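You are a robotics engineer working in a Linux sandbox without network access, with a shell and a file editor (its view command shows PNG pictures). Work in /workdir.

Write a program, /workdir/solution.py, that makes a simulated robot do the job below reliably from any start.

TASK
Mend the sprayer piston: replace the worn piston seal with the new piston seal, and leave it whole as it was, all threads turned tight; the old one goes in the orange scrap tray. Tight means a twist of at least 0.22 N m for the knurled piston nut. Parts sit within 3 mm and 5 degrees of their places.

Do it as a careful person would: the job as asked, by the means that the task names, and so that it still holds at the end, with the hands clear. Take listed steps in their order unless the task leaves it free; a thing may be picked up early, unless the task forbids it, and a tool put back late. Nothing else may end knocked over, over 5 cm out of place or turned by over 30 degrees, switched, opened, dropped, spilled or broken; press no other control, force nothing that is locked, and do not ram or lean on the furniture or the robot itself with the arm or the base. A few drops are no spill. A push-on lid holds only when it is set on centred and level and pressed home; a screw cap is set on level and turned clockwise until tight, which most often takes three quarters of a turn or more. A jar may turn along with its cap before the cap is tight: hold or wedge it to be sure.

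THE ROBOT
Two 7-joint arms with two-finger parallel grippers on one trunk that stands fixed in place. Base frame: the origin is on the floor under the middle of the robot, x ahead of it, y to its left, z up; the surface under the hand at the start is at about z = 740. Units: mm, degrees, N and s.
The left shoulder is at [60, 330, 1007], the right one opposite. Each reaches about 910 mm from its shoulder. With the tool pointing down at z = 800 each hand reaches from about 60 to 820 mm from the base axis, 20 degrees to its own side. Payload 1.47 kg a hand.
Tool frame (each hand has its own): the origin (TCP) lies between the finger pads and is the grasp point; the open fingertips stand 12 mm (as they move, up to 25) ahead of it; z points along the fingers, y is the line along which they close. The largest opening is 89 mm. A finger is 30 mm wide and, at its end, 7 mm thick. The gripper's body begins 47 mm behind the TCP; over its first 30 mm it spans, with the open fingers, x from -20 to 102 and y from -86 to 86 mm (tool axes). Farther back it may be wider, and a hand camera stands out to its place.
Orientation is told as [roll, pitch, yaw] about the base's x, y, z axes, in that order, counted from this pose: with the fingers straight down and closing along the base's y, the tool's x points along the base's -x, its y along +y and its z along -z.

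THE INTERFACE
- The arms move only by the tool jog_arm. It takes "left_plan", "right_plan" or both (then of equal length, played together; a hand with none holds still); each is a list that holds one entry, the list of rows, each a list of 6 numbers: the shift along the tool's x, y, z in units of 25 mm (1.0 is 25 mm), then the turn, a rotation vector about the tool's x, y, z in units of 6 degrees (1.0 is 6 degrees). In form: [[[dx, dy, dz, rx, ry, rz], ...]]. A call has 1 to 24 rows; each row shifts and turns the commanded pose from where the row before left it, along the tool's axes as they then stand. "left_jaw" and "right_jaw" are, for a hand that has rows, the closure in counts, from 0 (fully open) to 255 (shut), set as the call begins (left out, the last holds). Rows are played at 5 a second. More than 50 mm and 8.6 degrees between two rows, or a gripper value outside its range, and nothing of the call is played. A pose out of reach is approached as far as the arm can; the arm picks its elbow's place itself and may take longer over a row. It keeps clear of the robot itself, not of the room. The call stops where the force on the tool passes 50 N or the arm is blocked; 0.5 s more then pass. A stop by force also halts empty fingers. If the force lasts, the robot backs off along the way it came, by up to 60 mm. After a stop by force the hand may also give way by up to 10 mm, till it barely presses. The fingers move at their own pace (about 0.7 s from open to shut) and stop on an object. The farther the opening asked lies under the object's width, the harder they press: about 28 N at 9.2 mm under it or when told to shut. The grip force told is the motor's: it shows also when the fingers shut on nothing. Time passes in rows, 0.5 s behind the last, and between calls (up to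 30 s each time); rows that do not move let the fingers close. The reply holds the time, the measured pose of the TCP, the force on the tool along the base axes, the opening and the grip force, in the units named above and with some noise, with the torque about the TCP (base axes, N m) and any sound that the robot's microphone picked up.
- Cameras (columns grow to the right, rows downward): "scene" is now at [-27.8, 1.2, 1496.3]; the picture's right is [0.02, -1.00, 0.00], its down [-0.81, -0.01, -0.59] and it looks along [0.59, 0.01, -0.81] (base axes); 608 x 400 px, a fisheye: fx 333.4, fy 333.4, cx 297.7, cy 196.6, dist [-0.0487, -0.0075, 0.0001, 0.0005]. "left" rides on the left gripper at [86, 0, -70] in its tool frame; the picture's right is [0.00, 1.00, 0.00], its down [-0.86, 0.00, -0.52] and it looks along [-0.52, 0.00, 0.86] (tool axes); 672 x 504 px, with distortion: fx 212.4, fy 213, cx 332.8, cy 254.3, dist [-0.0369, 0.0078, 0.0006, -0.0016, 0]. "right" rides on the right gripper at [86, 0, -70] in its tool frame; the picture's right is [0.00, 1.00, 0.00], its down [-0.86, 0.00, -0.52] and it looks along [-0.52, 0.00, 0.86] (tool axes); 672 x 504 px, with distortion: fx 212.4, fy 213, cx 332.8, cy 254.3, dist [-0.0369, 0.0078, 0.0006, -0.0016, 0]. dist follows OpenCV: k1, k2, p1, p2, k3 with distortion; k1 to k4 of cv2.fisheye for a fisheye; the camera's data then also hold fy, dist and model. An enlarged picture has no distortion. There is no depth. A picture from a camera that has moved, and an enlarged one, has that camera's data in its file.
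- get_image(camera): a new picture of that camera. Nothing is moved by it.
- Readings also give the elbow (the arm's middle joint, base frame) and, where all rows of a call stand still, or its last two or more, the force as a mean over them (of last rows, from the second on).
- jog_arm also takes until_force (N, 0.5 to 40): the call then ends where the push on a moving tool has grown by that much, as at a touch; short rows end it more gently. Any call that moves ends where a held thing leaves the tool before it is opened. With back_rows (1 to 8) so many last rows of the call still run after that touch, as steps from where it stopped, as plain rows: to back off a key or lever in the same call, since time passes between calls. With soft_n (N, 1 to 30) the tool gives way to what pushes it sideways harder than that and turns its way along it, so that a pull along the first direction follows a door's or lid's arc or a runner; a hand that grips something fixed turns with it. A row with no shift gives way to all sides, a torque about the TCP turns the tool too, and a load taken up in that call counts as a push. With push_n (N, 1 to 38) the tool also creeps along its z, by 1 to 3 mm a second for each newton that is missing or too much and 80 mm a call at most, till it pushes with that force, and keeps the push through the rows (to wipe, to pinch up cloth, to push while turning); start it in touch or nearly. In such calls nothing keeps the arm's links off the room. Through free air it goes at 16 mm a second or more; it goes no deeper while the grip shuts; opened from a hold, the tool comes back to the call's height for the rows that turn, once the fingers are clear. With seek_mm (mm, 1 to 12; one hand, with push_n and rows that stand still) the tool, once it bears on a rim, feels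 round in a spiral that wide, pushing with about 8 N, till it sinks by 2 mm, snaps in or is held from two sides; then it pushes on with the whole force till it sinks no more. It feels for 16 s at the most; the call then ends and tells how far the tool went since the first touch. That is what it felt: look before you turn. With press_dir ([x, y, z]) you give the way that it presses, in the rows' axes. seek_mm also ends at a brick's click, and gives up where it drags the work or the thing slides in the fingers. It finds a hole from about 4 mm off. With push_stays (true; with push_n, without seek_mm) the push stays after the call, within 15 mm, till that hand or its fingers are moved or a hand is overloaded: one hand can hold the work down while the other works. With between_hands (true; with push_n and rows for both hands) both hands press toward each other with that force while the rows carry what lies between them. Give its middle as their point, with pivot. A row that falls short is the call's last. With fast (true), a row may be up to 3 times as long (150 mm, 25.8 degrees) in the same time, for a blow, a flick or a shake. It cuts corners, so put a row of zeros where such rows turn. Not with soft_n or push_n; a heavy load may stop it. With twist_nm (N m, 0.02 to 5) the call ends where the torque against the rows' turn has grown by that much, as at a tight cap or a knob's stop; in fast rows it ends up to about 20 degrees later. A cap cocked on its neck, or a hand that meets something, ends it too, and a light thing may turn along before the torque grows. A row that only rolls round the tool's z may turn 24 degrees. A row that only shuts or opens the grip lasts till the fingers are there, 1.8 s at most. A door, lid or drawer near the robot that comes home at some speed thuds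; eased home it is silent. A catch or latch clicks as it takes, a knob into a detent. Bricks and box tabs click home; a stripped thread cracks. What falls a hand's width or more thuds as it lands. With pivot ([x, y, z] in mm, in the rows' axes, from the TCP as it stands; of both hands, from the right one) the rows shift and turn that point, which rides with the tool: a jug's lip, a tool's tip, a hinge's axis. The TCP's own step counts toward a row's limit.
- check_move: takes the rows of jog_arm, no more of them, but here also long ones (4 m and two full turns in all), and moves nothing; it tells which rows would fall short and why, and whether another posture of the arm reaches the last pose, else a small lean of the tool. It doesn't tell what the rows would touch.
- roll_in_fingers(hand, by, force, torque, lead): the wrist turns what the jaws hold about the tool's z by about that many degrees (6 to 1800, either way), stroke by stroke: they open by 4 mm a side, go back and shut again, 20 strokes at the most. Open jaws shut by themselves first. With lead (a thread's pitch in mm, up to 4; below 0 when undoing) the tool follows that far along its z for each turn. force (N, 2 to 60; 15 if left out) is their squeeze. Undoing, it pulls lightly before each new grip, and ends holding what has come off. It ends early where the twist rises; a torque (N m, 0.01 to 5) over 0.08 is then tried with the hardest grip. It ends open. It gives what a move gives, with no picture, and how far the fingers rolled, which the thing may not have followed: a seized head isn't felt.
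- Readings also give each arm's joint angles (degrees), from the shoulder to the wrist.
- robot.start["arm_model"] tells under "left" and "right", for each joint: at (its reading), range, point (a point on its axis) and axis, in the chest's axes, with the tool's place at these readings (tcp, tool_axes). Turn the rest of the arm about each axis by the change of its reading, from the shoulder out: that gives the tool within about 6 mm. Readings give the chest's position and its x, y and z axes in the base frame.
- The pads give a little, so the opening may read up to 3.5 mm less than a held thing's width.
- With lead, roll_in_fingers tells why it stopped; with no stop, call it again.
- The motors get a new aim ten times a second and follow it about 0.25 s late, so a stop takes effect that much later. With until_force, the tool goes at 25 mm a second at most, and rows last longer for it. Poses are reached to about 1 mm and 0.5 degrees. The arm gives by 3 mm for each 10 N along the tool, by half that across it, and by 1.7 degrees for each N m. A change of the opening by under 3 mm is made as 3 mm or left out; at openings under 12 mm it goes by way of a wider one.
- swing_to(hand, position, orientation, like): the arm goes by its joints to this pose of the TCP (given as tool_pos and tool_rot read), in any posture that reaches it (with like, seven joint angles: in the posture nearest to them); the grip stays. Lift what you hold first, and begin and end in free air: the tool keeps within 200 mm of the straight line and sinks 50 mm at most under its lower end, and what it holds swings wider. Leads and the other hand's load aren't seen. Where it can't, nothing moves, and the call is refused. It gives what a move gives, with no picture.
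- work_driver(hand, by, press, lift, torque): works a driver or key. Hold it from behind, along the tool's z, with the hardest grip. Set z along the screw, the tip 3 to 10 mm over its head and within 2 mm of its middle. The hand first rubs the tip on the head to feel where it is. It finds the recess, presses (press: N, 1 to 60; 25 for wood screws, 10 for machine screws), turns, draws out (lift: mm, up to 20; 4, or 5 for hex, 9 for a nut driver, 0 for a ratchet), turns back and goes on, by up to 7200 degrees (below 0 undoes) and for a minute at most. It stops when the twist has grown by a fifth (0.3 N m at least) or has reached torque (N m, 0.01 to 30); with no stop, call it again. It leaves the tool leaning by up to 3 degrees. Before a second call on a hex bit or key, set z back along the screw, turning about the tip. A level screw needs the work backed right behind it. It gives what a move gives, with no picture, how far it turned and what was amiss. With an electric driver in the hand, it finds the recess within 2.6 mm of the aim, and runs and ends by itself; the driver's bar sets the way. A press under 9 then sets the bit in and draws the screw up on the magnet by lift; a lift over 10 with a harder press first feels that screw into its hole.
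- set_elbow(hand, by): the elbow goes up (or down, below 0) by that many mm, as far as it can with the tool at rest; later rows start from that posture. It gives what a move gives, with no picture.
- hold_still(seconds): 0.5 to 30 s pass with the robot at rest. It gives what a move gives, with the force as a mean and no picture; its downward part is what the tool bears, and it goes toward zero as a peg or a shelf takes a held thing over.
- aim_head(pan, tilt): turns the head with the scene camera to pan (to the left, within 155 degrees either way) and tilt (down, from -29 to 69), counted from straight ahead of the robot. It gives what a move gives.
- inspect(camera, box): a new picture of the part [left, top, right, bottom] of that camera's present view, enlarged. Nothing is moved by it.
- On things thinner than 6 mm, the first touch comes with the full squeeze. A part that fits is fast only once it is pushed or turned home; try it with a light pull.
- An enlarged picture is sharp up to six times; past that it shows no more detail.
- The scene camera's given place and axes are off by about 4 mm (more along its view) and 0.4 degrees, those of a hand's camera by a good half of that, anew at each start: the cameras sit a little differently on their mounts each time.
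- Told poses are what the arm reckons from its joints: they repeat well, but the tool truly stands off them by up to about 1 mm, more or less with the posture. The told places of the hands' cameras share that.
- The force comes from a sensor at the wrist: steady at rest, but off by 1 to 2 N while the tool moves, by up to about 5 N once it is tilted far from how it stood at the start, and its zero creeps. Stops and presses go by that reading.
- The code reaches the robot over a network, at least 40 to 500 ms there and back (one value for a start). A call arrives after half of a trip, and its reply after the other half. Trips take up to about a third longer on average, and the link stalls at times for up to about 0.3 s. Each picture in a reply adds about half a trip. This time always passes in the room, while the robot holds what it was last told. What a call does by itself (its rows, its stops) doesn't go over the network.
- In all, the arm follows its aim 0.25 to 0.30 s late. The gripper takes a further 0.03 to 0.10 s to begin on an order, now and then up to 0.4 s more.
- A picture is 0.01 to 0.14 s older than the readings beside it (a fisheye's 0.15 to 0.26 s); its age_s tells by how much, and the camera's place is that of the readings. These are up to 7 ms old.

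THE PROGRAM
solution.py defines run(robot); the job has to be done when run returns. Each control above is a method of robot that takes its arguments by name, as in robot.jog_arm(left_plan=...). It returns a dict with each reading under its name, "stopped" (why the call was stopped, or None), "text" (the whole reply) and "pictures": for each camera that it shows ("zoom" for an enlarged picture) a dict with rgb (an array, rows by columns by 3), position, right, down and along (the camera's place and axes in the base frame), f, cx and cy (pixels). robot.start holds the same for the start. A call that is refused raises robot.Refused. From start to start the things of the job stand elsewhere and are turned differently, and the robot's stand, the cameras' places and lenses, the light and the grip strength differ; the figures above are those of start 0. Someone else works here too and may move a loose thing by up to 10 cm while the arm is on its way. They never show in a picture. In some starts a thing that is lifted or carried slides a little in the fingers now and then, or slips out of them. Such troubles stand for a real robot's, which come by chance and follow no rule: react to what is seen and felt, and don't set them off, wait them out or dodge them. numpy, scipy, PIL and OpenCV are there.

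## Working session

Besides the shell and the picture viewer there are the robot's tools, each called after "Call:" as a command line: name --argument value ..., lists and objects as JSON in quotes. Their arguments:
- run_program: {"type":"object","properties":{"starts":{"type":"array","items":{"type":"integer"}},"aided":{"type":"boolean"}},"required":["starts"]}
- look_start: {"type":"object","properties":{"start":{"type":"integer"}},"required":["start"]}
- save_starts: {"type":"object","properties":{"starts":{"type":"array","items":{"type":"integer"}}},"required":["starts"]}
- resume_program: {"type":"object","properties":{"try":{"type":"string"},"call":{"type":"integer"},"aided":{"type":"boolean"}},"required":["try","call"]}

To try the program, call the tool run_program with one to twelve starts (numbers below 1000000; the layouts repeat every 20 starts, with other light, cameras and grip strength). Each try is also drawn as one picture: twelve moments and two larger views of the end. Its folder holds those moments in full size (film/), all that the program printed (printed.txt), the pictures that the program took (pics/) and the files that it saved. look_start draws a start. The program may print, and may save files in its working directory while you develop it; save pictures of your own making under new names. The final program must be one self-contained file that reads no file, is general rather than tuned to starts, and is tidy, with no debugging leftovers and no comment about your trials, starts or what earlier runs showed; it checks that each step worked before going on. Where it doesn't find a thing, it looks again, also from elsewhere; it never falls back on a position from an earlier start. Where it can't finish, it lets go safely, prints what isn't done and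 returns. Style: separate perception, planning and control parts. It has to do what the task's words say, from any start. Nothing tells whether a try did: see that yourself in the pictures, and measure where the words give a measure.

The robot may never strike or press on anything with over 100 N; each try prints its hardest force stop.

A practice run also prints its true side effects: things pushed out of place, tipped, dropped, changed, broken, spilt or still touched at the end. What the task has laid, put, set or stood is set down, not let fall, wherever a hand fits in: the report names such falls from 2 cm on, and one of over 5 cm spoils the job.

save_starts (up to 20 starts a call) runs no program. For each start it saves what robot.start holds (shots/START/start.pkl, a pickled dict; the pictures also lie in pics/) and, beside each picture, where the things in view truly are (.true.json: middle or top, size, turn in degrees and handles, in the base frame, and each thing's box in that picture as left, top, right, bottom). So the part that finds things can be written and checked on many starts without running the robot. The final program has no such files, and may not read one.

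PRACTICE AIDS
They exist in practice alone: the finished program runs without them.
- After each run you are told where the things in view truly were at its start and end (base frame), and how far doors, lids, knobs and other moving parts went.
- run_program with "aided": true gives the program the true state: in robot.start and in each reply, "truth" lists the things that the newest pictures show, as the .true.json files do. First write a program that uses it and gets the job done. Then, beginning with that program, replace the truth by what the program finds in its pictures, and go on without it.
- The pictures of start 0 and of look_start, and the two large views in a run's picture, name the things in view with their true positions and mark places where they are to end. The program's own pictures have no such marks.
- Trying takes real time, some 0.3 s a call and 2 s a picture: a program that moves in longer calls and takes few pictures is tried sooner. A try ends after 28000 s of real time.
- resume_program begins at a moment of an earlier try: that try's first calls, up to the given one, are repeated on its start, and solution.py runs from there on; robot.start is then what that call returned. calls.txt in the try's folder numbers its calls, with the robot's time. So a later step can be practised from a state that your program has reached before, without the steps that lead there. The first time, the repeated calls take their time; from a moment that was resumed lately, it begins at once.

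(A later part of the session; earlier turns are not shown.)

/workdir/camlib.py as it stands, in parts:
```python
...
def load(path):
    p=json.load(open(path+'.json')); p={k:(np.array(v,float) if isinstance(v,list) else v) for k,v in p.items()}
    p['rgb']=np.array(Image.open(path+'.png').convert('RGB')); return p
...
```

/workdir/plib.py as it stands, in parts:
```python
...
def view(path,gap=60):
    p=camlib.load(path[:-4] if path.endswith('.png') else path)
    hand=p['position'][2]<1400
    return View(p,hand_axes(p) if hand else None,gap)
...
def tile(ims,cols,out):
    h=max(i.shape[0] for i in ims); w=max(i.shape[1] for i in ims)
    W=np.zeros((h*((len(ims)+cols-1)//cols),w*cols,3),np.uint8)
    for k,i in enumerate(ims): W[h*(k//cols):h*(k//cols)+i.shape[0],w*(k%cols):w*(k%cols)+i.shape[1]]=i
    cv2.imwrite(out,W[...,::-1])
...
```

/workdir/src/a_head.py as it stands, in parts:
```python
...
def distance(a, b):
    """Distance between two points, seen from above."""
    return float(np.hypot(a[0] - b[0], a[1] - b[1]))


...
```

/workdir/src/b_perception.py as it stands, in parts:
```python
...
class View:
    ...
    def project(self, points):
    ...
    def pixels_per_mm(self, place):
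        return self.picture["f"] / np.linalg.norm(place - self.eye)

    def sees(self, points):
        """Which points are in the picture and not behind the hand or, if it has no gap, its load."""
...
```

Call:
run_program --starts '[108,110,113,114,116,117,119,100]' --aided true

```text
start 108: the program ran to its end; ended at 270 s after 132 calls; force stops 0; side effects: ap leather is still touched; ap seal worn was dropped, not set down; picture: runs/014_start108/film.png
truly, at the start (base frame, mm): new piston seal middle [430.0, -37.0, 747.0], turned 149.0 degrees; blue packing ring middle [540.0, 70.0, 821.0], turned -90.0 degrees; leather packing ring middle [540.0, 70.0, 832.0], turned -90.0 degrees; blue packing ring middle [540.0, 70.0, 843.0], turned -90.0 degrees; brass gland middle [540.0, 70.0, 855.0], turned -90.0 degrees; knurled piston nut middle [540.0, 70.0, 875.0], turned -90.0 degrees; worn piston seal middle [540.0, 70.0, 809.0], turned -90.0 degrees; scrap top [511.0, -159.0, 744.0], turned 89.0 degrees; orange scrap tray middle [511.0, -159.0, 752.0], turned 89.0 degrees
truly, at the end (base frame, mm): new piston seal middle [430.0, -37.0, 747.0], turned 149.0 degrees; blue packing ring middle [551.0, 367.0, 762.0], turned -128.0 degrees; leather packing ring middle [121.0, 43.0, 145.0], turned -22.0 degrees; blue packing ring middle [542.0, -51.0, 745.0], turned -133.0 degrees; brass gland middle [553.0, 16.0, 754.0], turned -95.0 degrees; knurled piston nut middle [216.0, -50.0, 63.0], turned -142.0 degrees; worn piston seal middle [476.0, 92.0, 747.0], turned -98.0 degrees; scrap top [511.0, -159.0, 744.0], turned 89.0 degrees; orange scrap tray middle [511.0, -159.0, 752.0], turned 89.0 degrees; leaflet middle [791.0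, 95.0, 873.0], turned -107.0 degrees; white sample box right front ear middle [370.0, -491.0, 741.0], turned to -0.0 degrees (shut 90.0, open 0.0); arm cover middle [430.0, 456.0, 757.0], turned -90.0 degrees; white sample box inner wall middle [475.0, -439.0, 741.0], turned to 0.0 degrees (shut 90.0, open 0.0); white sample box wall top middle [475.0, -466.0, 741.0], turned to -0.0 degrees (shut 90.0, open 0.0); white sample box front wall middle [475.0, -493.0, 741.0], turned to -0.0 degrees (shut 90.0, open 0.0); flange cover middle [477.0, 485.0, 755.0], turned -90.0 degrees
truly, parts that move: white sample box right front ear turns from 90 (shut) to 0 (open) degrees: -0 at the start, -0 to -0 on the way, -0 at the end; white sample box inner wall turns from 90 (shut) to 0 (open) degrees: 0 at the start, 0 to 0 on the way, 0 at the end; white sample box wall top turns from 90 (shut) to 0 (open) degrees: -0 at the start, -0 to -0 on the way, -0 at the end; white sample box front wall turns from 90 (shut) to 0 (open) degrees: -0 at the start, -0 to -0 on the way, -0 at the end

start 110: the program ran to its end; ended at 266 s after 129 calls; force stops 0; side effects: ap gland on the floor; ap seal worn was dropped, not set down; picture: runs/014_start110/film.png
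truly, at the start (base frame, mm): new piston seal middle [423.0, -63.0, 747.0], turned 109.0 degrees; blue packing ring middle [540.0, 70.0, 821.0], turned -90.0 degrees; leather packing ring middle [540.0, 70.0, 832.0], turned -90.0 degrees; blue packing ring middle [540.0, 70.0, 843.0], turned -90.0 degrees; brass gland middle [540.0, 70.0, 855.0], turned -90.0 degrees; knurled piston nut middle [540.0, 70.0, 875.0], turned -90.0 degrees; worn piston seal middle [540.0, 70.0, 809.0], turned -90.0 degrees; scrap top [533.0, -118.0, 744.0], turned 87.0 degrees; arm cover middle [430.0, 456.0, 757.0], turned -90.0 degrees; flange cover middle [477.0, 485.0, 755.0], turned -90.0 degrees; door buffer middle [380.0, 485.0, 752.0], turned -90.0 degrees; orange scrap tray middle [533.0, -118.0, 752.0], turned 87.0 degrees
truly, at the end (base frame, mm): 
truly, parts that move: white sample box right front ear turns from 90 (shut) to 0 (open) degrees: -0 at the start, -0 to -0 on the way, -0 at the end; white sample box inner wall turns from 90 (shut) to 0 (open) degrees: 0 at the start, 0 to 0 on the way, 0 at the end; white sample box wall top turns from 90 (shut) to 0 (open) degrees: -0 at the start, -0 to -0 on the way, -0 at the end; white sample box front wall turns from 90 (shut) to 0 (open) degrees: -0 at the start, -0 to -0 on the way, -0 at the end

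start 113: the program ran to its end; ended at 299 s after 130 calls; force stops 0; side effects: ap seal worn was dropped, not set down; picture: runs/014_start113/film.png
truly, at the start (base frame, mm): new piston seal middle [412.0, 68.0, 747.0], turned -108.0 degrees; blue packing ring middle [540.0, 120.0, 821.0], turned -90.0 degrees; leather packing ring middle [540.0, 120.0, 832.0], turned -90.0 degrees; blue packing ring middle [540.0, 120.0, 843.0], turned -90.0 degrees; brass gland middle [540.0, 120.0, 855.0], turned -90.0 degrees; knurled piston nut middle [540.0, 120.0, 875.0], turned -90.0 degrees; worn piston seal middle [540.0, 120.0, 809.0], turned -90.0 degrees; scrap top [603.0, -62.0, 744.0], turned -119.0 degrees; orange scrap tray middle [603.0, -62.0, 752.0], turned -119.0 degrees; white sample box inner wall middle [475.0, -390.0, 741.0], turned to 0.0 degrees (shut 90.0, open 0.0); white sample box wall top middle [475.0, -416.0, 741.0], turned to -0.0 degrees (shut 90.0, open 0.0); white sample box front wall middle [475.0, -443.0, 741.0], turned to -0.0 degrees (shut 90.0, open 0.0); white sample box right front ear middle [370.0, -441.0, 741.0], turned to -0.0 degrees (shut 90.0, open 0.0)
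truly, at the end (base frame, mm): new piston seal middle [412.0, 69.0, 747.0], turned -108.0 degrees; blue packing ring middle [332.0, 416.0, 745.0], turned 46.0 degrees; leather packing ring middle [388.0, 31.0, 745.0], turned 118.0 degrees; blue packing ring middle [416.0, 125.0, 745.0], turned -95.0 degrees; brass gland middle [427.0, -15.0, 746.0], turned 77.0 degrees; knurled piston nut middle [467.0, 452.0, 759.0], turned -90.0 degrees; worn piston seal middle [334.0, 135.0, 747.0], turned -16.0 degrees; scrap top [603.0, -62.0, 744.0], turned -119.0 degrees; orange scrap tray middle [603.0, -62.0, 752.0], turned -119.0 degrees; leaflet middle [801.0, 159.0, 873.0], turned -86.0 degrees; white sample box right front ear middle [370.0, -441.0, 741.0], turned to -0.0 degrees (shut 90.0, open 0.0); white sample box inner wall middle [475.0, -390.0, 741.0], turned to 0.0 degrees (shut 90.0, open 0.0); white sample box wall top middle [475.0, -416.0, 741.0], turned to -0.0 degrees (shut 90.0, open 0.0); arm cover middle [430.0, 506.0, 757.0], turned -90.0 degrees; white sample box front wall middle [475.0, -443.0, 741.0], turned to -0.0 degrees (shut 90.0, open 0.0); white sample box right side middle [370.0, -548.0, 741.0], turned to 0.0 degrees (shut 90.0, open 0.0)
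truly, parts that move: white sample box inner wall turns from 90 (shut) to 0 (open) degrees: 0 at the start, 0 to 0 on the way, 0 at the end; white sample box wall top turns from 90 (shut) to 0 (open) degrees: -0 at the start, -0 to -0 on the way, -0 at the end; white sample box front wall turns from 90 (shut) to 0 (open) degrees: -0 at the start, -0 to -0 on the way, -0 at the end; white sample box right front ear turns from 90 (shut) to 0 (open) degrees: -0 at the start, -0 to -0 on the way, -0 at the end; white sample box right side turns from 90 (shut) to 0 (open) degrees: 0 at the start, 0 to 0 on the way, 0 at the end

start 114: the program ran to its end; ended at 283 s after 129 calls; force stops 0; side effects: ap seal worn was dropped, not set down; picture: runs/014_start114/film.png
truly, at the start (base frame, mm): new piston seal middle [586.0, -51.0, 747.0], turned 5.0 degrees; blue packing ring middle [540.0, 70.0, 821.0], turned -90.0 degrees; leather packing ring middle [540.0, 70.0, 832.0], turned -90.0 degrees; blue packing ring middle [540.0, 70.0, 843.0], turned -90.0 degrees; brass gland middle [540.0, 70.0, 855.0], turned -90.0 degrees; knurled piston nut middle [540.0, 70.0, 875.0], turned -90.0 degrees; worn piston seal middle [540.0, 70.0, 809.0], turned -90.0 degrees; scrap top [593.0, -163.0, 744.0], turned -106.0 degrees
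truly, at the end (base frame, mm): 
truly, parts that move: white sample box right front ear turns from 90 (shut) to 0 (open) degrees: -0 at the start, -0 to -0 on the way, -0 at the end; white sample box inner wall turns from 90 (shut) to 0 (open) degrees: 0 at the start, 0 to 0 on the way, 0 at the end; white sample box wall top turns from 90 (shut) to 0 (open) degrees: -0 at the start, -0 to -0 on the way, -0 at the end; white sample box front wall turns from 90 (shut) to 0 (open) degrees: -0 at the start, -0 to -0 on the way, -0 at the end

start 116: the program ran to its end; ended at 293 s after 142 calls; force stops 0; side effects: ap leather on the floor; ap seal worn was dropped, not set down; picture: runs/014_start116/film.png
truly, at the start (base frame, mm): new piston seal middle [444.0, -99.0, 747.0], turned -146.0 degrees; blue packing ring middle [540.0, -30.0, 821.0], turned -90.0 degrees; leather packing ring middle [540.0, -30.0, 832.0], turned -90.0 degrees; blue packing ring middle [540.0, -30.0, 843.0], turned -90.0 degrees; brass gland middle [540.0, -30.0, 855.0], turned -90.0 degrees; knurled piston nut middle [540.0, -30.0, 875.0], turned -90.0 degrees; worn piston seal middle [540.0, -30.0, 809.0], turned -90.0 degrees; scrap top [581.0, -202.0, 744.0], turned 88.0 degrees; arm cover middle [430.0, 356.0, 757.0], turned -90.0 degrees
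truly, at the end (base frame, mm): new piston seal middle [444.0, -99.0, 747.0], turned -146.0 degrees; blue packing ring middle [424.0, 66.0, 745.0], turned -163.0 degrees; blue packing ring middle [346.0, -37.0, 745.0], turned 79.0 degrees; brass gland middle [486.0, -58.0, 751.0], turned -75.0 degrees; knurled piston nut middle [502.0, -218.0, 759.0], turned -15.0 degrees; worn piston seal middle [372.0, -292.0, 747.0], turned -97.0 degrees; scrap top [581.0, -202.0, 744.0], turned 88.0 degrees; orange scrap tray middle [581.0, -202.0, 752.0], turned 88.0 degrees; leaflet middle [759.0, 4.0, 873.0], turned -89.0 degrees; sprayer pump barrel middle [854.0, -307.0, 815.0], turned -60.0 degrees; white sample box inner wall middle [475.0, -539.0, 741.0], turned to 0.0 degrees (shut 90.0, open 0.0); white sample box right front ear middle [370.0, -591.0, 741.0], turned to -0.0 degrees (shut 90.0, open 0.0)
truly, parts that move: white sample box inner wall turns from 90 (shut) to 0 (open) degrees: 0 at the start, 0 to 0 on the way, 0 at the end; white sample box right front ear turns from 90 (shut) to 0 (open) degrees: -0 at the start, -0 to -0 on the way, -0 at the end

start 117: the program ran to its end; ended at 297 s after 129 calls; force stops 0; side effects: ap seal worn on the floor; ap seal worn was dropped, not set down; picture: runs/014_start117/film.png
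truly, at the start (base frame, mm): new piston seal middle [550.0, 39.0, 747.0], turned -113.0 degrees; blue packing ring middle [640.0, 120.0, 821.0], turned -90.0 degrees; leather packing ring middle [640.0, 120.0, 832.0], turned -90.0 degrees; blue packing ring middle [640.0, 120.0, 843.0], turned -90.0 degrees; brass gland middle [640.0, 120.0, 855.0], turned -90.0 degrees; knurled piston nut middle [640.0, 120.0, 875.0], turned -90.0 degrees; worn piston seal middle [640.0, 120.0, 809.0], turned -90.0 degrees; scrap top [612.0, -95.0, 744.0], turned -71.0 degrees
truly, at the end (base frame, mm): new piston seal middle [550.0, 39.0, 747.0], turned -113.0 degrees; blue packing ring middle [659.0, 181.0, 756.0], turned 2.0 degrees; leather packing ring middle [629.0, -6.0, 745.0], turned -136.0 degrees; blue packing ring middle [621.0, 206.0, 745.0], turned -89.0 degrees; brass gland middle [668.0, 210.0, 746.0], turned 134.0 degrees; knurled piston nut middle [557.0, 95.0, 759.0], turned -76.0 degrees; worn piston seal middle [1070.0, -3560.0, 22.0], turned 104.0 degrees; scrap top [612.0, -95.0, 744.0], turned -71.0 degrees; leaflet middle [894.0, 224.0, 873.0], turned -83.0 degrees; orange scrap tray middle [612.0, -95.0, 752.0], turned -71.0 degrees; white sample box right front ear middle [470.0, -441.0, 741.0], turned to -0.0 degrees (shut 90.0, open 0.0); fittings board middle [605.0, 535.0, 752.0], turned -90.0 degrees; white sample box right side middle [470.0, -548.0, 741.0], turned to 0.0 degrees (shut 90.0, open 0.0)
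truly, parts that move: white sample box right front ear turns from 90 (shut) to 0 (open) degrees: -0 at the start, -0 to -0 on the way, -0 at the end; white sample box right side turns from 90 (shut) to 0 (open) degrees: 0 at the start, 0 to 0 on the way, 0 at the end; white sample box inner wall turns from 90 (shut) to 0 (open) degrees: 0 at the start, 0 to 0 on the way, 0 at the end

start 119: the program ran to its end; ended at 277 s after 133 calls; force stops 0; side effects: ap seal worn was dropped, not set down; picture: runs/014_start119/film.png
truly, at the start (base frame, mm): new piston seal middle [392.0, -150.0, 747.0], turned -59.0 degrees; blue packing ring middle [490.0, 70.0, 821.0], turned -90.0 degrees; leather packing ring middle [490.0, 70.0, 832.0], turned -90.0 degrees; blue packing ring middle [490.0, 70.0, 843.0], turned -90.0 degrees; brass gland middle [490.0, 70.0, 855.0], turned -90.0 degrees; knurled piston nut middle [490.0, 70.0, 875.0], turned -90.0 degrees; worn piston seal middle [490.0, 70.0, 809.0], turned -90.0 degrees; scrap top [516.0, -115.0, 744.0], turned -141.0 degrees; orange scrap tray middle [516.0, -115.0, 752.0], turned -141.0 degrees
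truly, at the end (base frame, mm): new piston seal middle [392.0, -150.0, 747.0], turned -59.0 degrees; blue packing ring middle [309.0, 75.0, 745.0], turned 62.0 degrees; leather packing ring middle [424.0, 165.0, 745.0], turned 157.0 degrees; blue packing ring middle [345.0, 242.0, 745.0], turned -85.0 degrees; brass gland middle [280.0, -177.0, 746.0], turned 24.0 degrees; knurled piston nut middle [387.0, 24.0, 758.0], turned -90.0 degrees; worn piston seal middle [483.0, 142.0, 752.0], turned -99.0 degrees; scrap top [516.0, -115.0, 744.0], turned -141.0 degrees; leaflet middle [745.0, 94.0, 873.0], turned -99.0 degrees; orange scrap tray middle [516.0, -115.0, 752.0], turned -141.0 degrees; arm cover middle [380.0, 456.0, 757.0], turned -90.0 degrees; white sample box inner wall middle [425.0, -439.0, 741.0], turned to 0.0 degrees (shut 90.0, open 0.0); white sample box right front ear middle [320.0, -491.0, 741.0], turned to -0.0 degrees (shut 90.0, open 0.0); yellow taped hinge middle [535.0, 485.0, 766.0], turned -90.0 degrees; white sample box wall top middle [425.0, -466.0, 741.0], turned to -0.0 degrees (shut 90.0, open 0.0); flange cover middle [427.0, 485.0, 755.0], turned -90.0 degrees
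truly, parts that move: white sample box inner wall turns from 90 (shut) to 0 (open) degrees: 0 at the start, 0 to 0 on the way, 0 at the end; white sample box right front ear turns from 90 (shut) to 0 (open) degrees: -0 at the start, -0 to -0 on the way, -0 at the end; white sample box wall top turns from 90 (shut) to 0 (open) degrees: -0 at the start, -0 to -0 on the way, -0 at the end; white sample box front wall turns from 90 (shut) to 0 (open) degrees: -0 at the start, -0 to -0 on the way, -0 at the end; white sample box right side turns from 90 (shut) to 0 (open) degrees: 0 at the start, 0 to 0 on the way, 0 at the end

start 100: the program ran to its end; ended at 329 s after 134 calls; force stops 0; side effects: ap seal worn was dropped, not set down; picture: runs/014_start100/film.png
truly, at the start (base frame, mm): new piston seal middle [328.0, 33.0, 747.0], turned -145.0 degrees; blue packing ring middle [490.0, 70.0, 821.0], turned -90.0 degrees; leather packing ring middle [490.0, 70.0, 832.0], turned -90.0 degrees; blue packing ring middle [490.0, 70.0, 843.0], turned -90.0 degrees; brass gland middle [490.0, 70.0, 855.0], turned -90.0 degrees; knurled piston nut middle [490.0, 70.0, 875.0], turned -90.0 degrees; worn piston seal middle [490.0, 70.0, 809.0], turned -90.0 degrees; scrap top [495.0, -100.0, 744.0], turned 176.0 degrees; orange scrap tray middle [495.0, -100.0, 752.0], turned 176.0 degrees
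truly, at the end (base frame, mm): new piston seal middle [327.0, 33.0, 747.0], turned -144.0 degrees; blue packing ring middle [504.0, 144.0, 750.0], turned 106.0 degrees; leather packing ring middle [407.0, -61.0, 745.0], turned -82.0 degrees; blue packing ring middle [378.0, -27.0, 745.0], turned -153.0 degrees; brass gland middle [507.0, -154.0, 750.0], turned 81.0 degrees; knurled piston nut middle [470.0, -49.0, 757.0], turned -93.0 degrees; worn piston seal middle [476.0, 199.0, 747.0], turned -118.0 degrees; scrap top [500.0, -135.0, 744.0], turned 179.0 degrees; leaflet middle [751.0, 176.0, 873.0], turned -88.0 degrees; orange scrap tray middle [500.0, -135.0, 752.0], turned 179.0 degrees; arm cover middle [380.0, 456.0, 757.0], turned -90.0 degrees; yellow taped hinge middle [535.0, 485.0, 766.0], turned -90.0 degrees; white sample box inner wall middle [425.0, -439.0, 741.0], turned to 0.0 degrees (shut 90.0, open 0.0); white sample box right front ear middle [320.0, -491.0, 741.0], turned to -0.0 degrees (shut 90.0, open 0.0); flange cover middle [427.0, 485.0, 755.0], turned -90.0 degrees; fittings board middle [455.0, 485.0, 752.0], turned -90.0 degrees
truly, parts that move: white sample box inner wall turns from 90 (shut) to 0 (open) degrees: 0 at the start, 0 to 0 on the way, 0 at the end; white sample box right front ear turns from 90 (shut) to 0 (open) degrees: -0 at the start, -0 to -0 on the way, -0 at the end; white sample box wall top turns from 90 (shut) to 0 (open) degrees: -0 at the start, -0 to -0 on the way, -0 at the end; white sample box front wall turns from 90 (shut) to 0 (open) degrees: -0 at the start, -0 to -0 on the way, -0 at the end; white sample box right side turns from 90 (shut) to 0 (open) degrees: 0 at the start, 0 to 0 on the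 way, 0 at the end
```

```bash
cd /workdir && for d in runs/014_*; do echo $d; cat $d/exp.txt; done
```

```text
runs/014_start100
foot [490.13003977  70.11408711 740.1       ]
knurled piston nut d 59 a 272 knurled piston nut [ -24 -118   17] t136 y26.0
brass gland d 22 a 272 brass gland [  17 -224   10] t180 y81.0
blue packing ring d 36 a 194 blue packing ring [-110  -99    5] t0 y-153.0
leather packing ring d 32 a 247 leather packing ring [ -83 -131    5] t180 y-82.0
blue packing ring d 32 a 118 blue packing ring [-112  -97    5] t0 y-153.0
worn piston seal d 68 a 85 worn piston seal [-14 129   7] t0 y-118.0
runs/014_start108
foot [539.71997559  69.81306716 740.7       ]
knurled piston nut d 67 a 140 knurled piston nut [-324 -120 -678] t136 y-142.0
brass gland d 55 a 281 brass gland [ 13 -54  13] t0 y-95.0
blue packing ring d 56 a 250 blue packing ring [   2 -121    4] t0 y-133.0
leather packing ring d 38 a 218 leather packing ring [-419  -27 -596] t0 y-22.0
blue packing ring d 75 a 115 blue packing ring [   2 -121    4] t0 y-133.0
worn piston seal d 67 a 164 worn piston seal [-64  22   6] t0 y-98.0
runs/014_start110
foot [539.42919991  69.70016623 740.2       ]
knurled piston nut d 31 a 145 knurled piston nut [-135  117   14] t180 y170.0
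brass gland d 39 a 231 brass gland [-1814 -1374  -734] t180 y107.0
blue packing ring d 65 a 199 blue packing ring [-63 -21   5] t0 y-101.0
leather packing ring d 40 a 277
blue packing ring d 41 a 235
worn piston seal d 30 a 73
runs/014_start113
foot [540.68998925 119.48632813 741.5       ]
knurled piston nut d 58 a 178 knurled piston nut [-74 333  18] t90 y-90.0
brass gland d 21 a 240 brass gland [-113 -134    4] t0 y77.0
blue packing ring d 35 a 191
leather packing ring d 26 a 215
blue packing ring d 21 a 126
worn piston seal d 50 a 151 worn piston seal [-207   16    6] t0 y-16.0
runs/014_start114
foot [540.52695958  69.47102898 740.4       ]
knurled piston nut d 55 a 287 knurled piston nut [ 24 -53  22] t0 y-67.0
brass gland d 33 a 247
blue packing ring d 19 a 124
leather packing ring d 37 a 154
blue packing ring d 33 a 162
worn piston seal d 46 a 152
runs/014_start116
foot [540.15247989 -30.98946957 740.2       ]
knurled piston nut d 32 a 269 knurled piston nut [ -38 -187   19] t90 y-15.0
brass gland d 62 a 203 brass gland [-54 -27  11] t13 y-75.0
blue packing ring d 46 a 157 blue packing ring [-192   -4    5] t180 y76.0
leather packing ring d 51 a 149 leather packing ring [-1758  2187  -735] t180 y52.0
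blue packing ring d 17 a 138 blue packing ring [-194   -6    5] t180 y79.0
worn piston seal d 20 a 247 worn piston seal [-168 -261    7] t180 y-97.0
runs/014_start117
foot [640.49278425 120.30215034 740.1       ]
knurled piston nut d 18 a 198 knurled piston nut [-83 -25  19] t90 y-76.0
brass gland d 15 a 85 brass gland [28 89  6] t0 y134.0
blue packing ring d 39 a 71 blue packing ring [-5 85 13] t22 y-93.0
leather packing ring d 22 a 239 leather packing ring [ -11 -126    5] t0 y-136.0
blue packing ring d 55 a 96 blue packing ring [-19  86   5] t0 y-89.0
worn piston seal d 24 a 127 worn piston seal [  426 -3662  -718] t90 y104.0
runs/014_start119
foot [490.35721718  69.98520112 739.9       ]
knurled piston nut d 62 a 228 knurled piston nut [-103  -47   19] t90 y-90.0
brass gland d 36 a 228 brass gland [-210 -247    6] t180 y24.0
blue packing ring d 53 a 129 blue packing ring [-145  172    5] t0 y-85.0
leather packing ring d 13 a 119 leather packing ring [-66  95   5] t180 y157.0
blue packing ring d 22 a 181 blue packing ring [-145  172    5] t0 y-85.0
worn piston seal d 59 a 99 worn piston seal [-7 72 12] t14 y-99.0
```

```bash
cd /workdir && ls runs/014_start119/pics | head -20; ls runs/014_start119/pics | wc -l; python3 -c "
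import json
d=json.load(open('runs/014_start119/data.json')); print(len(d)); print(d[0])"; cat camlib.py | head -30; cat runs/014_start119/calls.txt | sed -n 25,45p | cut -c1-150
```

```text
000_left.json
000_left.png
000_right.json
000_right.png
000_scene.json
000_scene.png
005_zoom.json
005_zoom.png
007_left.json
007_left.png
010_left.json
010_left.png
058_left.json
058_left.png
060_left.json
060_left.png
063_left.json
063_left.png
075_zoom.json
075_zoom.png
58
18
{'n': 42, 'part': 'knurled piston nut', 'truth': [{'name': 'new piston seal', 'centre': [392.0, -150.0, 747.0], 'size': [44.0, 44.0, 14.0], 'yaw': -59.0, 'tilt': 0, 'foot_top_z': [740.0, 754.0]}, {'name': 'blue packing ring', 'centre': [490.0, 70.0, 821.0], 'size': [44.0, 44.0, 11.0], 'yaw': -90.0, 'tilt': 0, 'foot_top_z': [816.0, 827.0]}, {'name': 'leather packing ring', 'centre': [490.0, 70.0, 832.0], 'size': [44.0, 44.0, 11.0], 'yaw': -90.0, 'tilt': 0, 'foot_top_z': [827.0, 838.0]}, {'name': 'blue packing ring', 'centre': [490.0, 70.0, 843.0], 'size': [44.0, 44.0, 11.0], 'yaw': -90.0, 'tilt': 0, 'foot_top_z': [838.0, 849.0]}, {'name': 'brass gland', 'centre': [490.0, 70.0, 855.0], 'size': [44.0, 44.0, 12.0], 'yaw': -90.0, 'tilt': 0, 'foot_top_z': [849.0, 861.0]}, {'name': 'knurled piston nut', 'centre': [387.0, 23.0, 759.0], 'size': [37.0, 37.0, 28.0], 'yaw': -90.0, 'tilt': 90, 'foot_top_z': [735.0, 782.0]}, {'name': 'worn piston seal', 'centre': [490.0, 70.0, 809.0], 'size': [44.0, 44.0, 14.0], 'yaw': -90.0, 'tilt': 0, 'foot_top_z': [802.0, 816.0]}, {'name': 'orange scrap tray', 'centre': [516.0, -115.0, 752.0], 'size': [110.0, 90.0, 25.0], 'yaw': -141.0, 'tilt': 0, 'foot_top_z': [740.0, 765.0]}], 'eye': [382.4, -29.9, 1000.6]}
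import json, numpy as np, cv2
from PIL import Image
def load(path):
    p=json.load(open(path+'.json')); p={k:(np.array(v,float) if isinstance(v,list) else v) for k,v in p.items()}
    p['rgb']=np.array(Image.open(path+'.png').convert('RGB')); return p
def proj(p,X):
    X=np.asarray(X,float); d=X-p['position']
    x,y,z=d@p['right'],d@p['down'],d@p['along']
    a,b=x/z,y/z
    m=p.get('model')
    if m=='radial':
        k1,k2,p1,p2,k3=p['dist']; r2=a*a+b*b; g=1+k1*r2+k2*r2**2+k3*r2**3
        a,b=a*g+2*p1*a*b+p2*(r2+2*a*a), b*g+p1*(r2+2*b*b)+2*p2*a*b
    elif m=='fisheye':
        k=p['dist']; r=np.hypot(a,b)+1e-12; t=np.arctan(r); td=t*(1+k[0]*t**2+k[1]*t**4+k[2]*t**6+k[3]*t**8); a,b=a*td/r,b*td/r
    return np.stack([p['f']*a+p['cx'],p.get('fy',p['f'])*b+p['cy']],-1)
def circ(c,r,z,n=90):
    t=np.linspace(0,2*np.pi,n); return np.stack([c[0]+r*np.cos(t),c[1]+r*np.sin(t),np.full(n,z)],-1)
def draw(p,curves,s=2,col=(0,255,0)):
    im=cv2.resize(p['rgb'],None,fx=s,fy=s,interpolation=cv2.INTER_CUBIC)
    for C in curves:
        uv=(proj(p,C)+0.5)*s-0.5
        for q in uv: cv2.circle(im,(int(round(q[0])),int(round(q[1]))),0,col,-1)
    return im
def ortho(p,c,z,half,res):
    g=np.arange(-half,half,res); X,Y=np.meshgrid(g,g,indexing='ij')
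    uv=proj(p,np.stack([c[0]+X,c[1]+Y,np.full_like(X,z)],-1)).astype(np.float32)
    return cv2.remap(p['rgb'],uv[...,0],uv[...,1],cv2.INTER_CUBIC)
def truth(s):
    T={}
25 75.2 s jog_arm
26 78.8 s jog_arm
27 82.9 s jog_arm
28 86.6 s jog_arm
29 90.4 s jog_arm
30 91.9 s jog_arm
31 92.7 s jog_arm
32 96.8 s jog_arm
33 100.8 s jog_arm
34 102.2 s jog_arm
35 103.2 s jog_arm
36 104.1 s jog_arm
37 109.5 s jog_arm
38 111.5 s jog_arm
39 113.2 s jog_arm
40 115.2 s hold_still
41 116.1 s jog_arm
42 116.2 s get_image
43 119.5 s jog_arm
44 119.5 s get_image
45 122.8 s jog_arm
```

```bash
cd /workdir && cat > dropset.py <<'EOF'
from plib import *
def samples(run='014'):
    """(path, truth list) for the looks of the drop experiment"""
    out=[]
    for d in sorted(glob.glob('runs/%s_*'%run)):
        D=json.load(open(d+'/data.json')); pics=sorted(glob.glob(d+'/pics/*_left.json'))+sorted(glob.glob(d+'/pics/*_right.json'))
        P=[(p,np.array(json.load(open(p))['position'])) for p in pics]
        foot=np.array([float(x) for x in open(d+'/exp.txt').readline().split('[')[1].split(']')[0].split()])
        for e in D:
            p=min(P,key=lambda q:np.linalg.norm(q[1]-e['eye']))[0]
            out.append((p[:-5],e['truth'],e['part'],foot))
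    return out
def crop(v,c,half=45,size=200):
    px=v.project(np.array(c,float)); h=half*v.pixels_per_mm(np.array(c)); k=size/(2*h)
    M=np.array([[k,0,size/2-k*px[0]],[0,k,size/2-k*px[1]]])
    return cv2.warpAffine(np.ascontiguousarray(v.picture['rgb']),M,(size,size),flags=cv2.INTER_CUBIC)
EOF
cat > t7.py <<'EOF'
from dropset import *
ims=[];seen={}
for p,T,part,foot in samples():
    v=None
    for t in T:
        c=np.array(t['centre'])
        if 'tray' in t['name'] or c[2]<700 or distance(c,foot)<5: continue
        if t.get('tilt',0)==0 and c[2]<749: continue
        v=v or view(p)
        if not v.sees(c) or distance(c,v.eye)>200: continue
        key=(p.split('/')[1],t['name'],tuple((c/15).round()))
        seen[key]=seen.get(key,0)+1
        if seen[key]>2: continue
        im=crop(v,c,42,170); cv2.putText(im,'%s t%s z%d'%(t['name'][:5],t.get('tilt'),c[2]-740),(2,12),0,0.45,(255,255,0),1); ims.append(im)
print(len(ims)); tile(ims,9,'v/a.png')
EOF
python3 t7.py
```

```text
38
```

View /workdir/v/a.png

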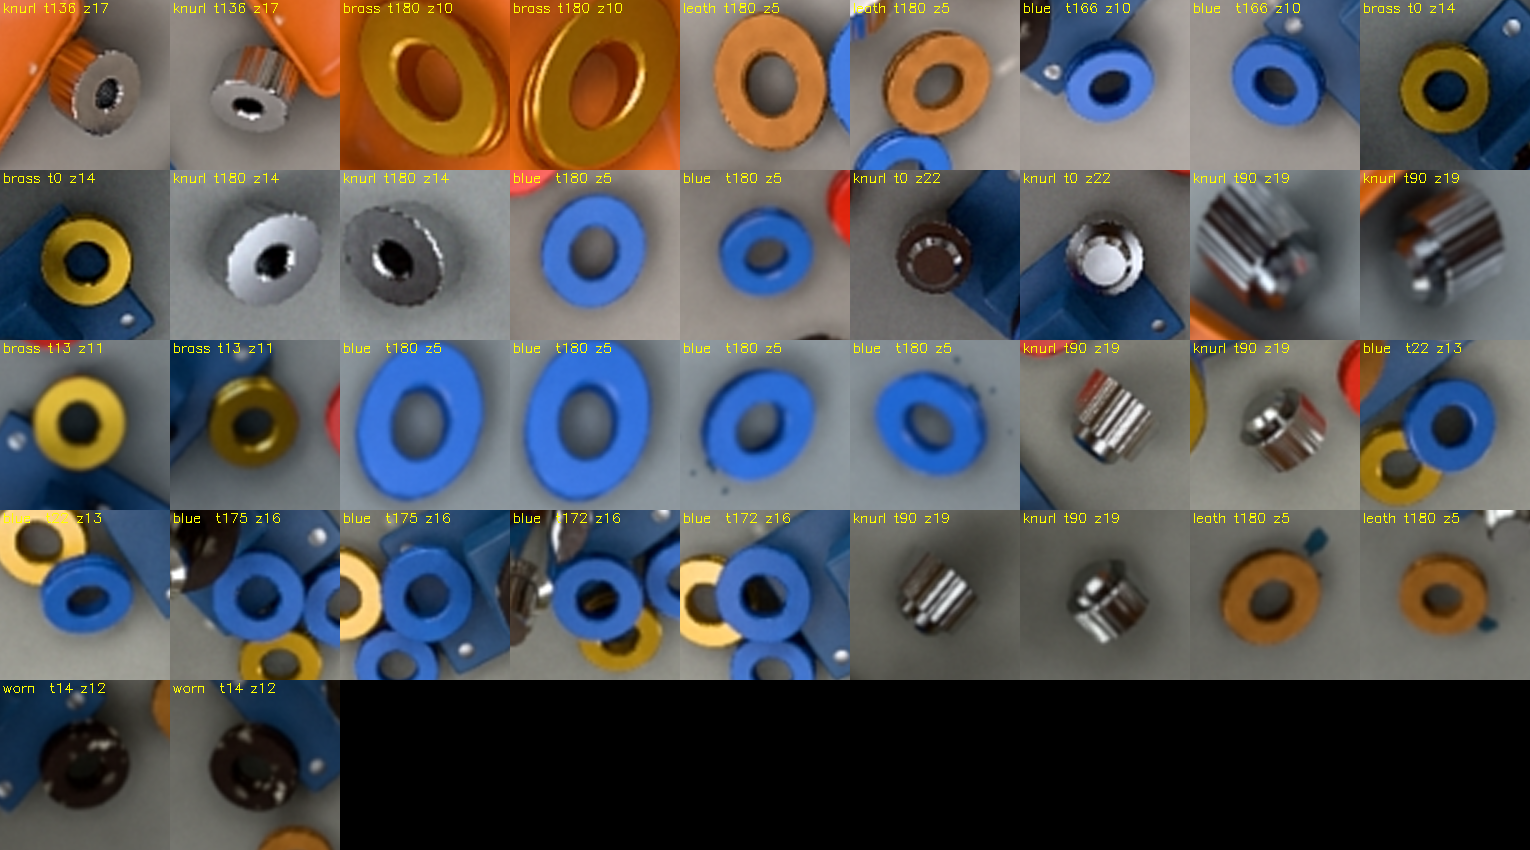

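```bash
cd /workdir && ls v | head -40; ls runs | head -30; python3 - <<'EOF'
import json
d=json.load(open('/workdir/start0/pics/000_scene.json')); print(d.keys())
import pickle
s=pickle.load(open('/workdir/shots/0/start.pkl','rb')); print(json.dumps(s['arm_model']['left'],default=lambda a:a.tolist())[:1500])
EOF
```

```text
a.png
scenes0.png
scenes10.png
002_start0
003_start0
004_start0
005_start0
006_start0
007_start0
007_start13
007_start15
008_start0
008_start1
008_start3
008_start8
009_start20
009_start21
009_start22
009_start23
009_start24
009_start25
009_start26
009_start27
009_start28
009_start29
009_start30
009_start31
010_start32
010_start33
010_start34
010_start35
010_start36
010_start37
dict_keys(['position', 'right', 'down', 'along', 'f', 'cx', 'cy', 'fy', 'dist', 'model', 'age_s'])
{"at": [53.81, -19.24, -16.09, 101.84, -5.31, 96.71, -142.01], "range": [[-175.0, 175.0], [-116.0, 118.0], [-175.0, 175.0], [-3.0, 181.0], [-175.0, 175.0], [-95.0, 178.0], [-175.0, 175.0]], "point": [[60.0, 330.0, 0.0], [60.0, 330.0, 0.0], [3.0, 407.9, 276.6], [42.9, 378.1, 293.3], [308.4, 180.0, 409.7], [308.4, 180.0, 409.7], [368.3, 133.3, 312.7]], "axis": [[0.0, 0.0, -1.0], [0.8071, 0.5904, 0.0], [0.1946, -0.266, -0.9441], [0.6209, 0.7785, -0.0914], [-0.7831, 0.6109, -0.1162], [0.615, 0.7885, 0.0006], [0.0002, -0.0009, 1.0]], "slides": [false, false, false, false, false, false, false], "tcp": [368.3, 133.5, 162.9], "tool_axes": [[-1.0, -0.0006, 0.0002], [-0.0006, 1.0, 0.0009], [-0.0002, 0.0009, -1.0]]}
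```

```bash
cd /workdir && ls runs/002_start0/pics runs/003_start0/pics | grep png | tr '\n' ' '; python3 - <<'EOF'
import cv2,glob,numpy as np
fs=sorted(glob.glob('/workdir/runs/002_start0/pics/*zoom.png'))[:6]
ims=[cv2.resize(cv2.imread(f),(640,440)) for f in fs]
while len(ims)<4: ims.append(np.zeros_like(ims[0]))
cv2.imwrite('/workdir/v/a.png',np.vstack([np.hstack(ims[:2]),np.hstack(ims[2:4])]))
EOF
```

```text
000_left.png 000_right.png 000_scene.png 004_scene.png 005_zoom.png 007_left.png 008_zoom.png 012_left.png 015_left.png 016_zoom.png 000_left.png 000_right.png 000_scene.png 069_left.png 070_zoom.png 074_zoom.png 075_zoom.png 076_zoom.png 
```

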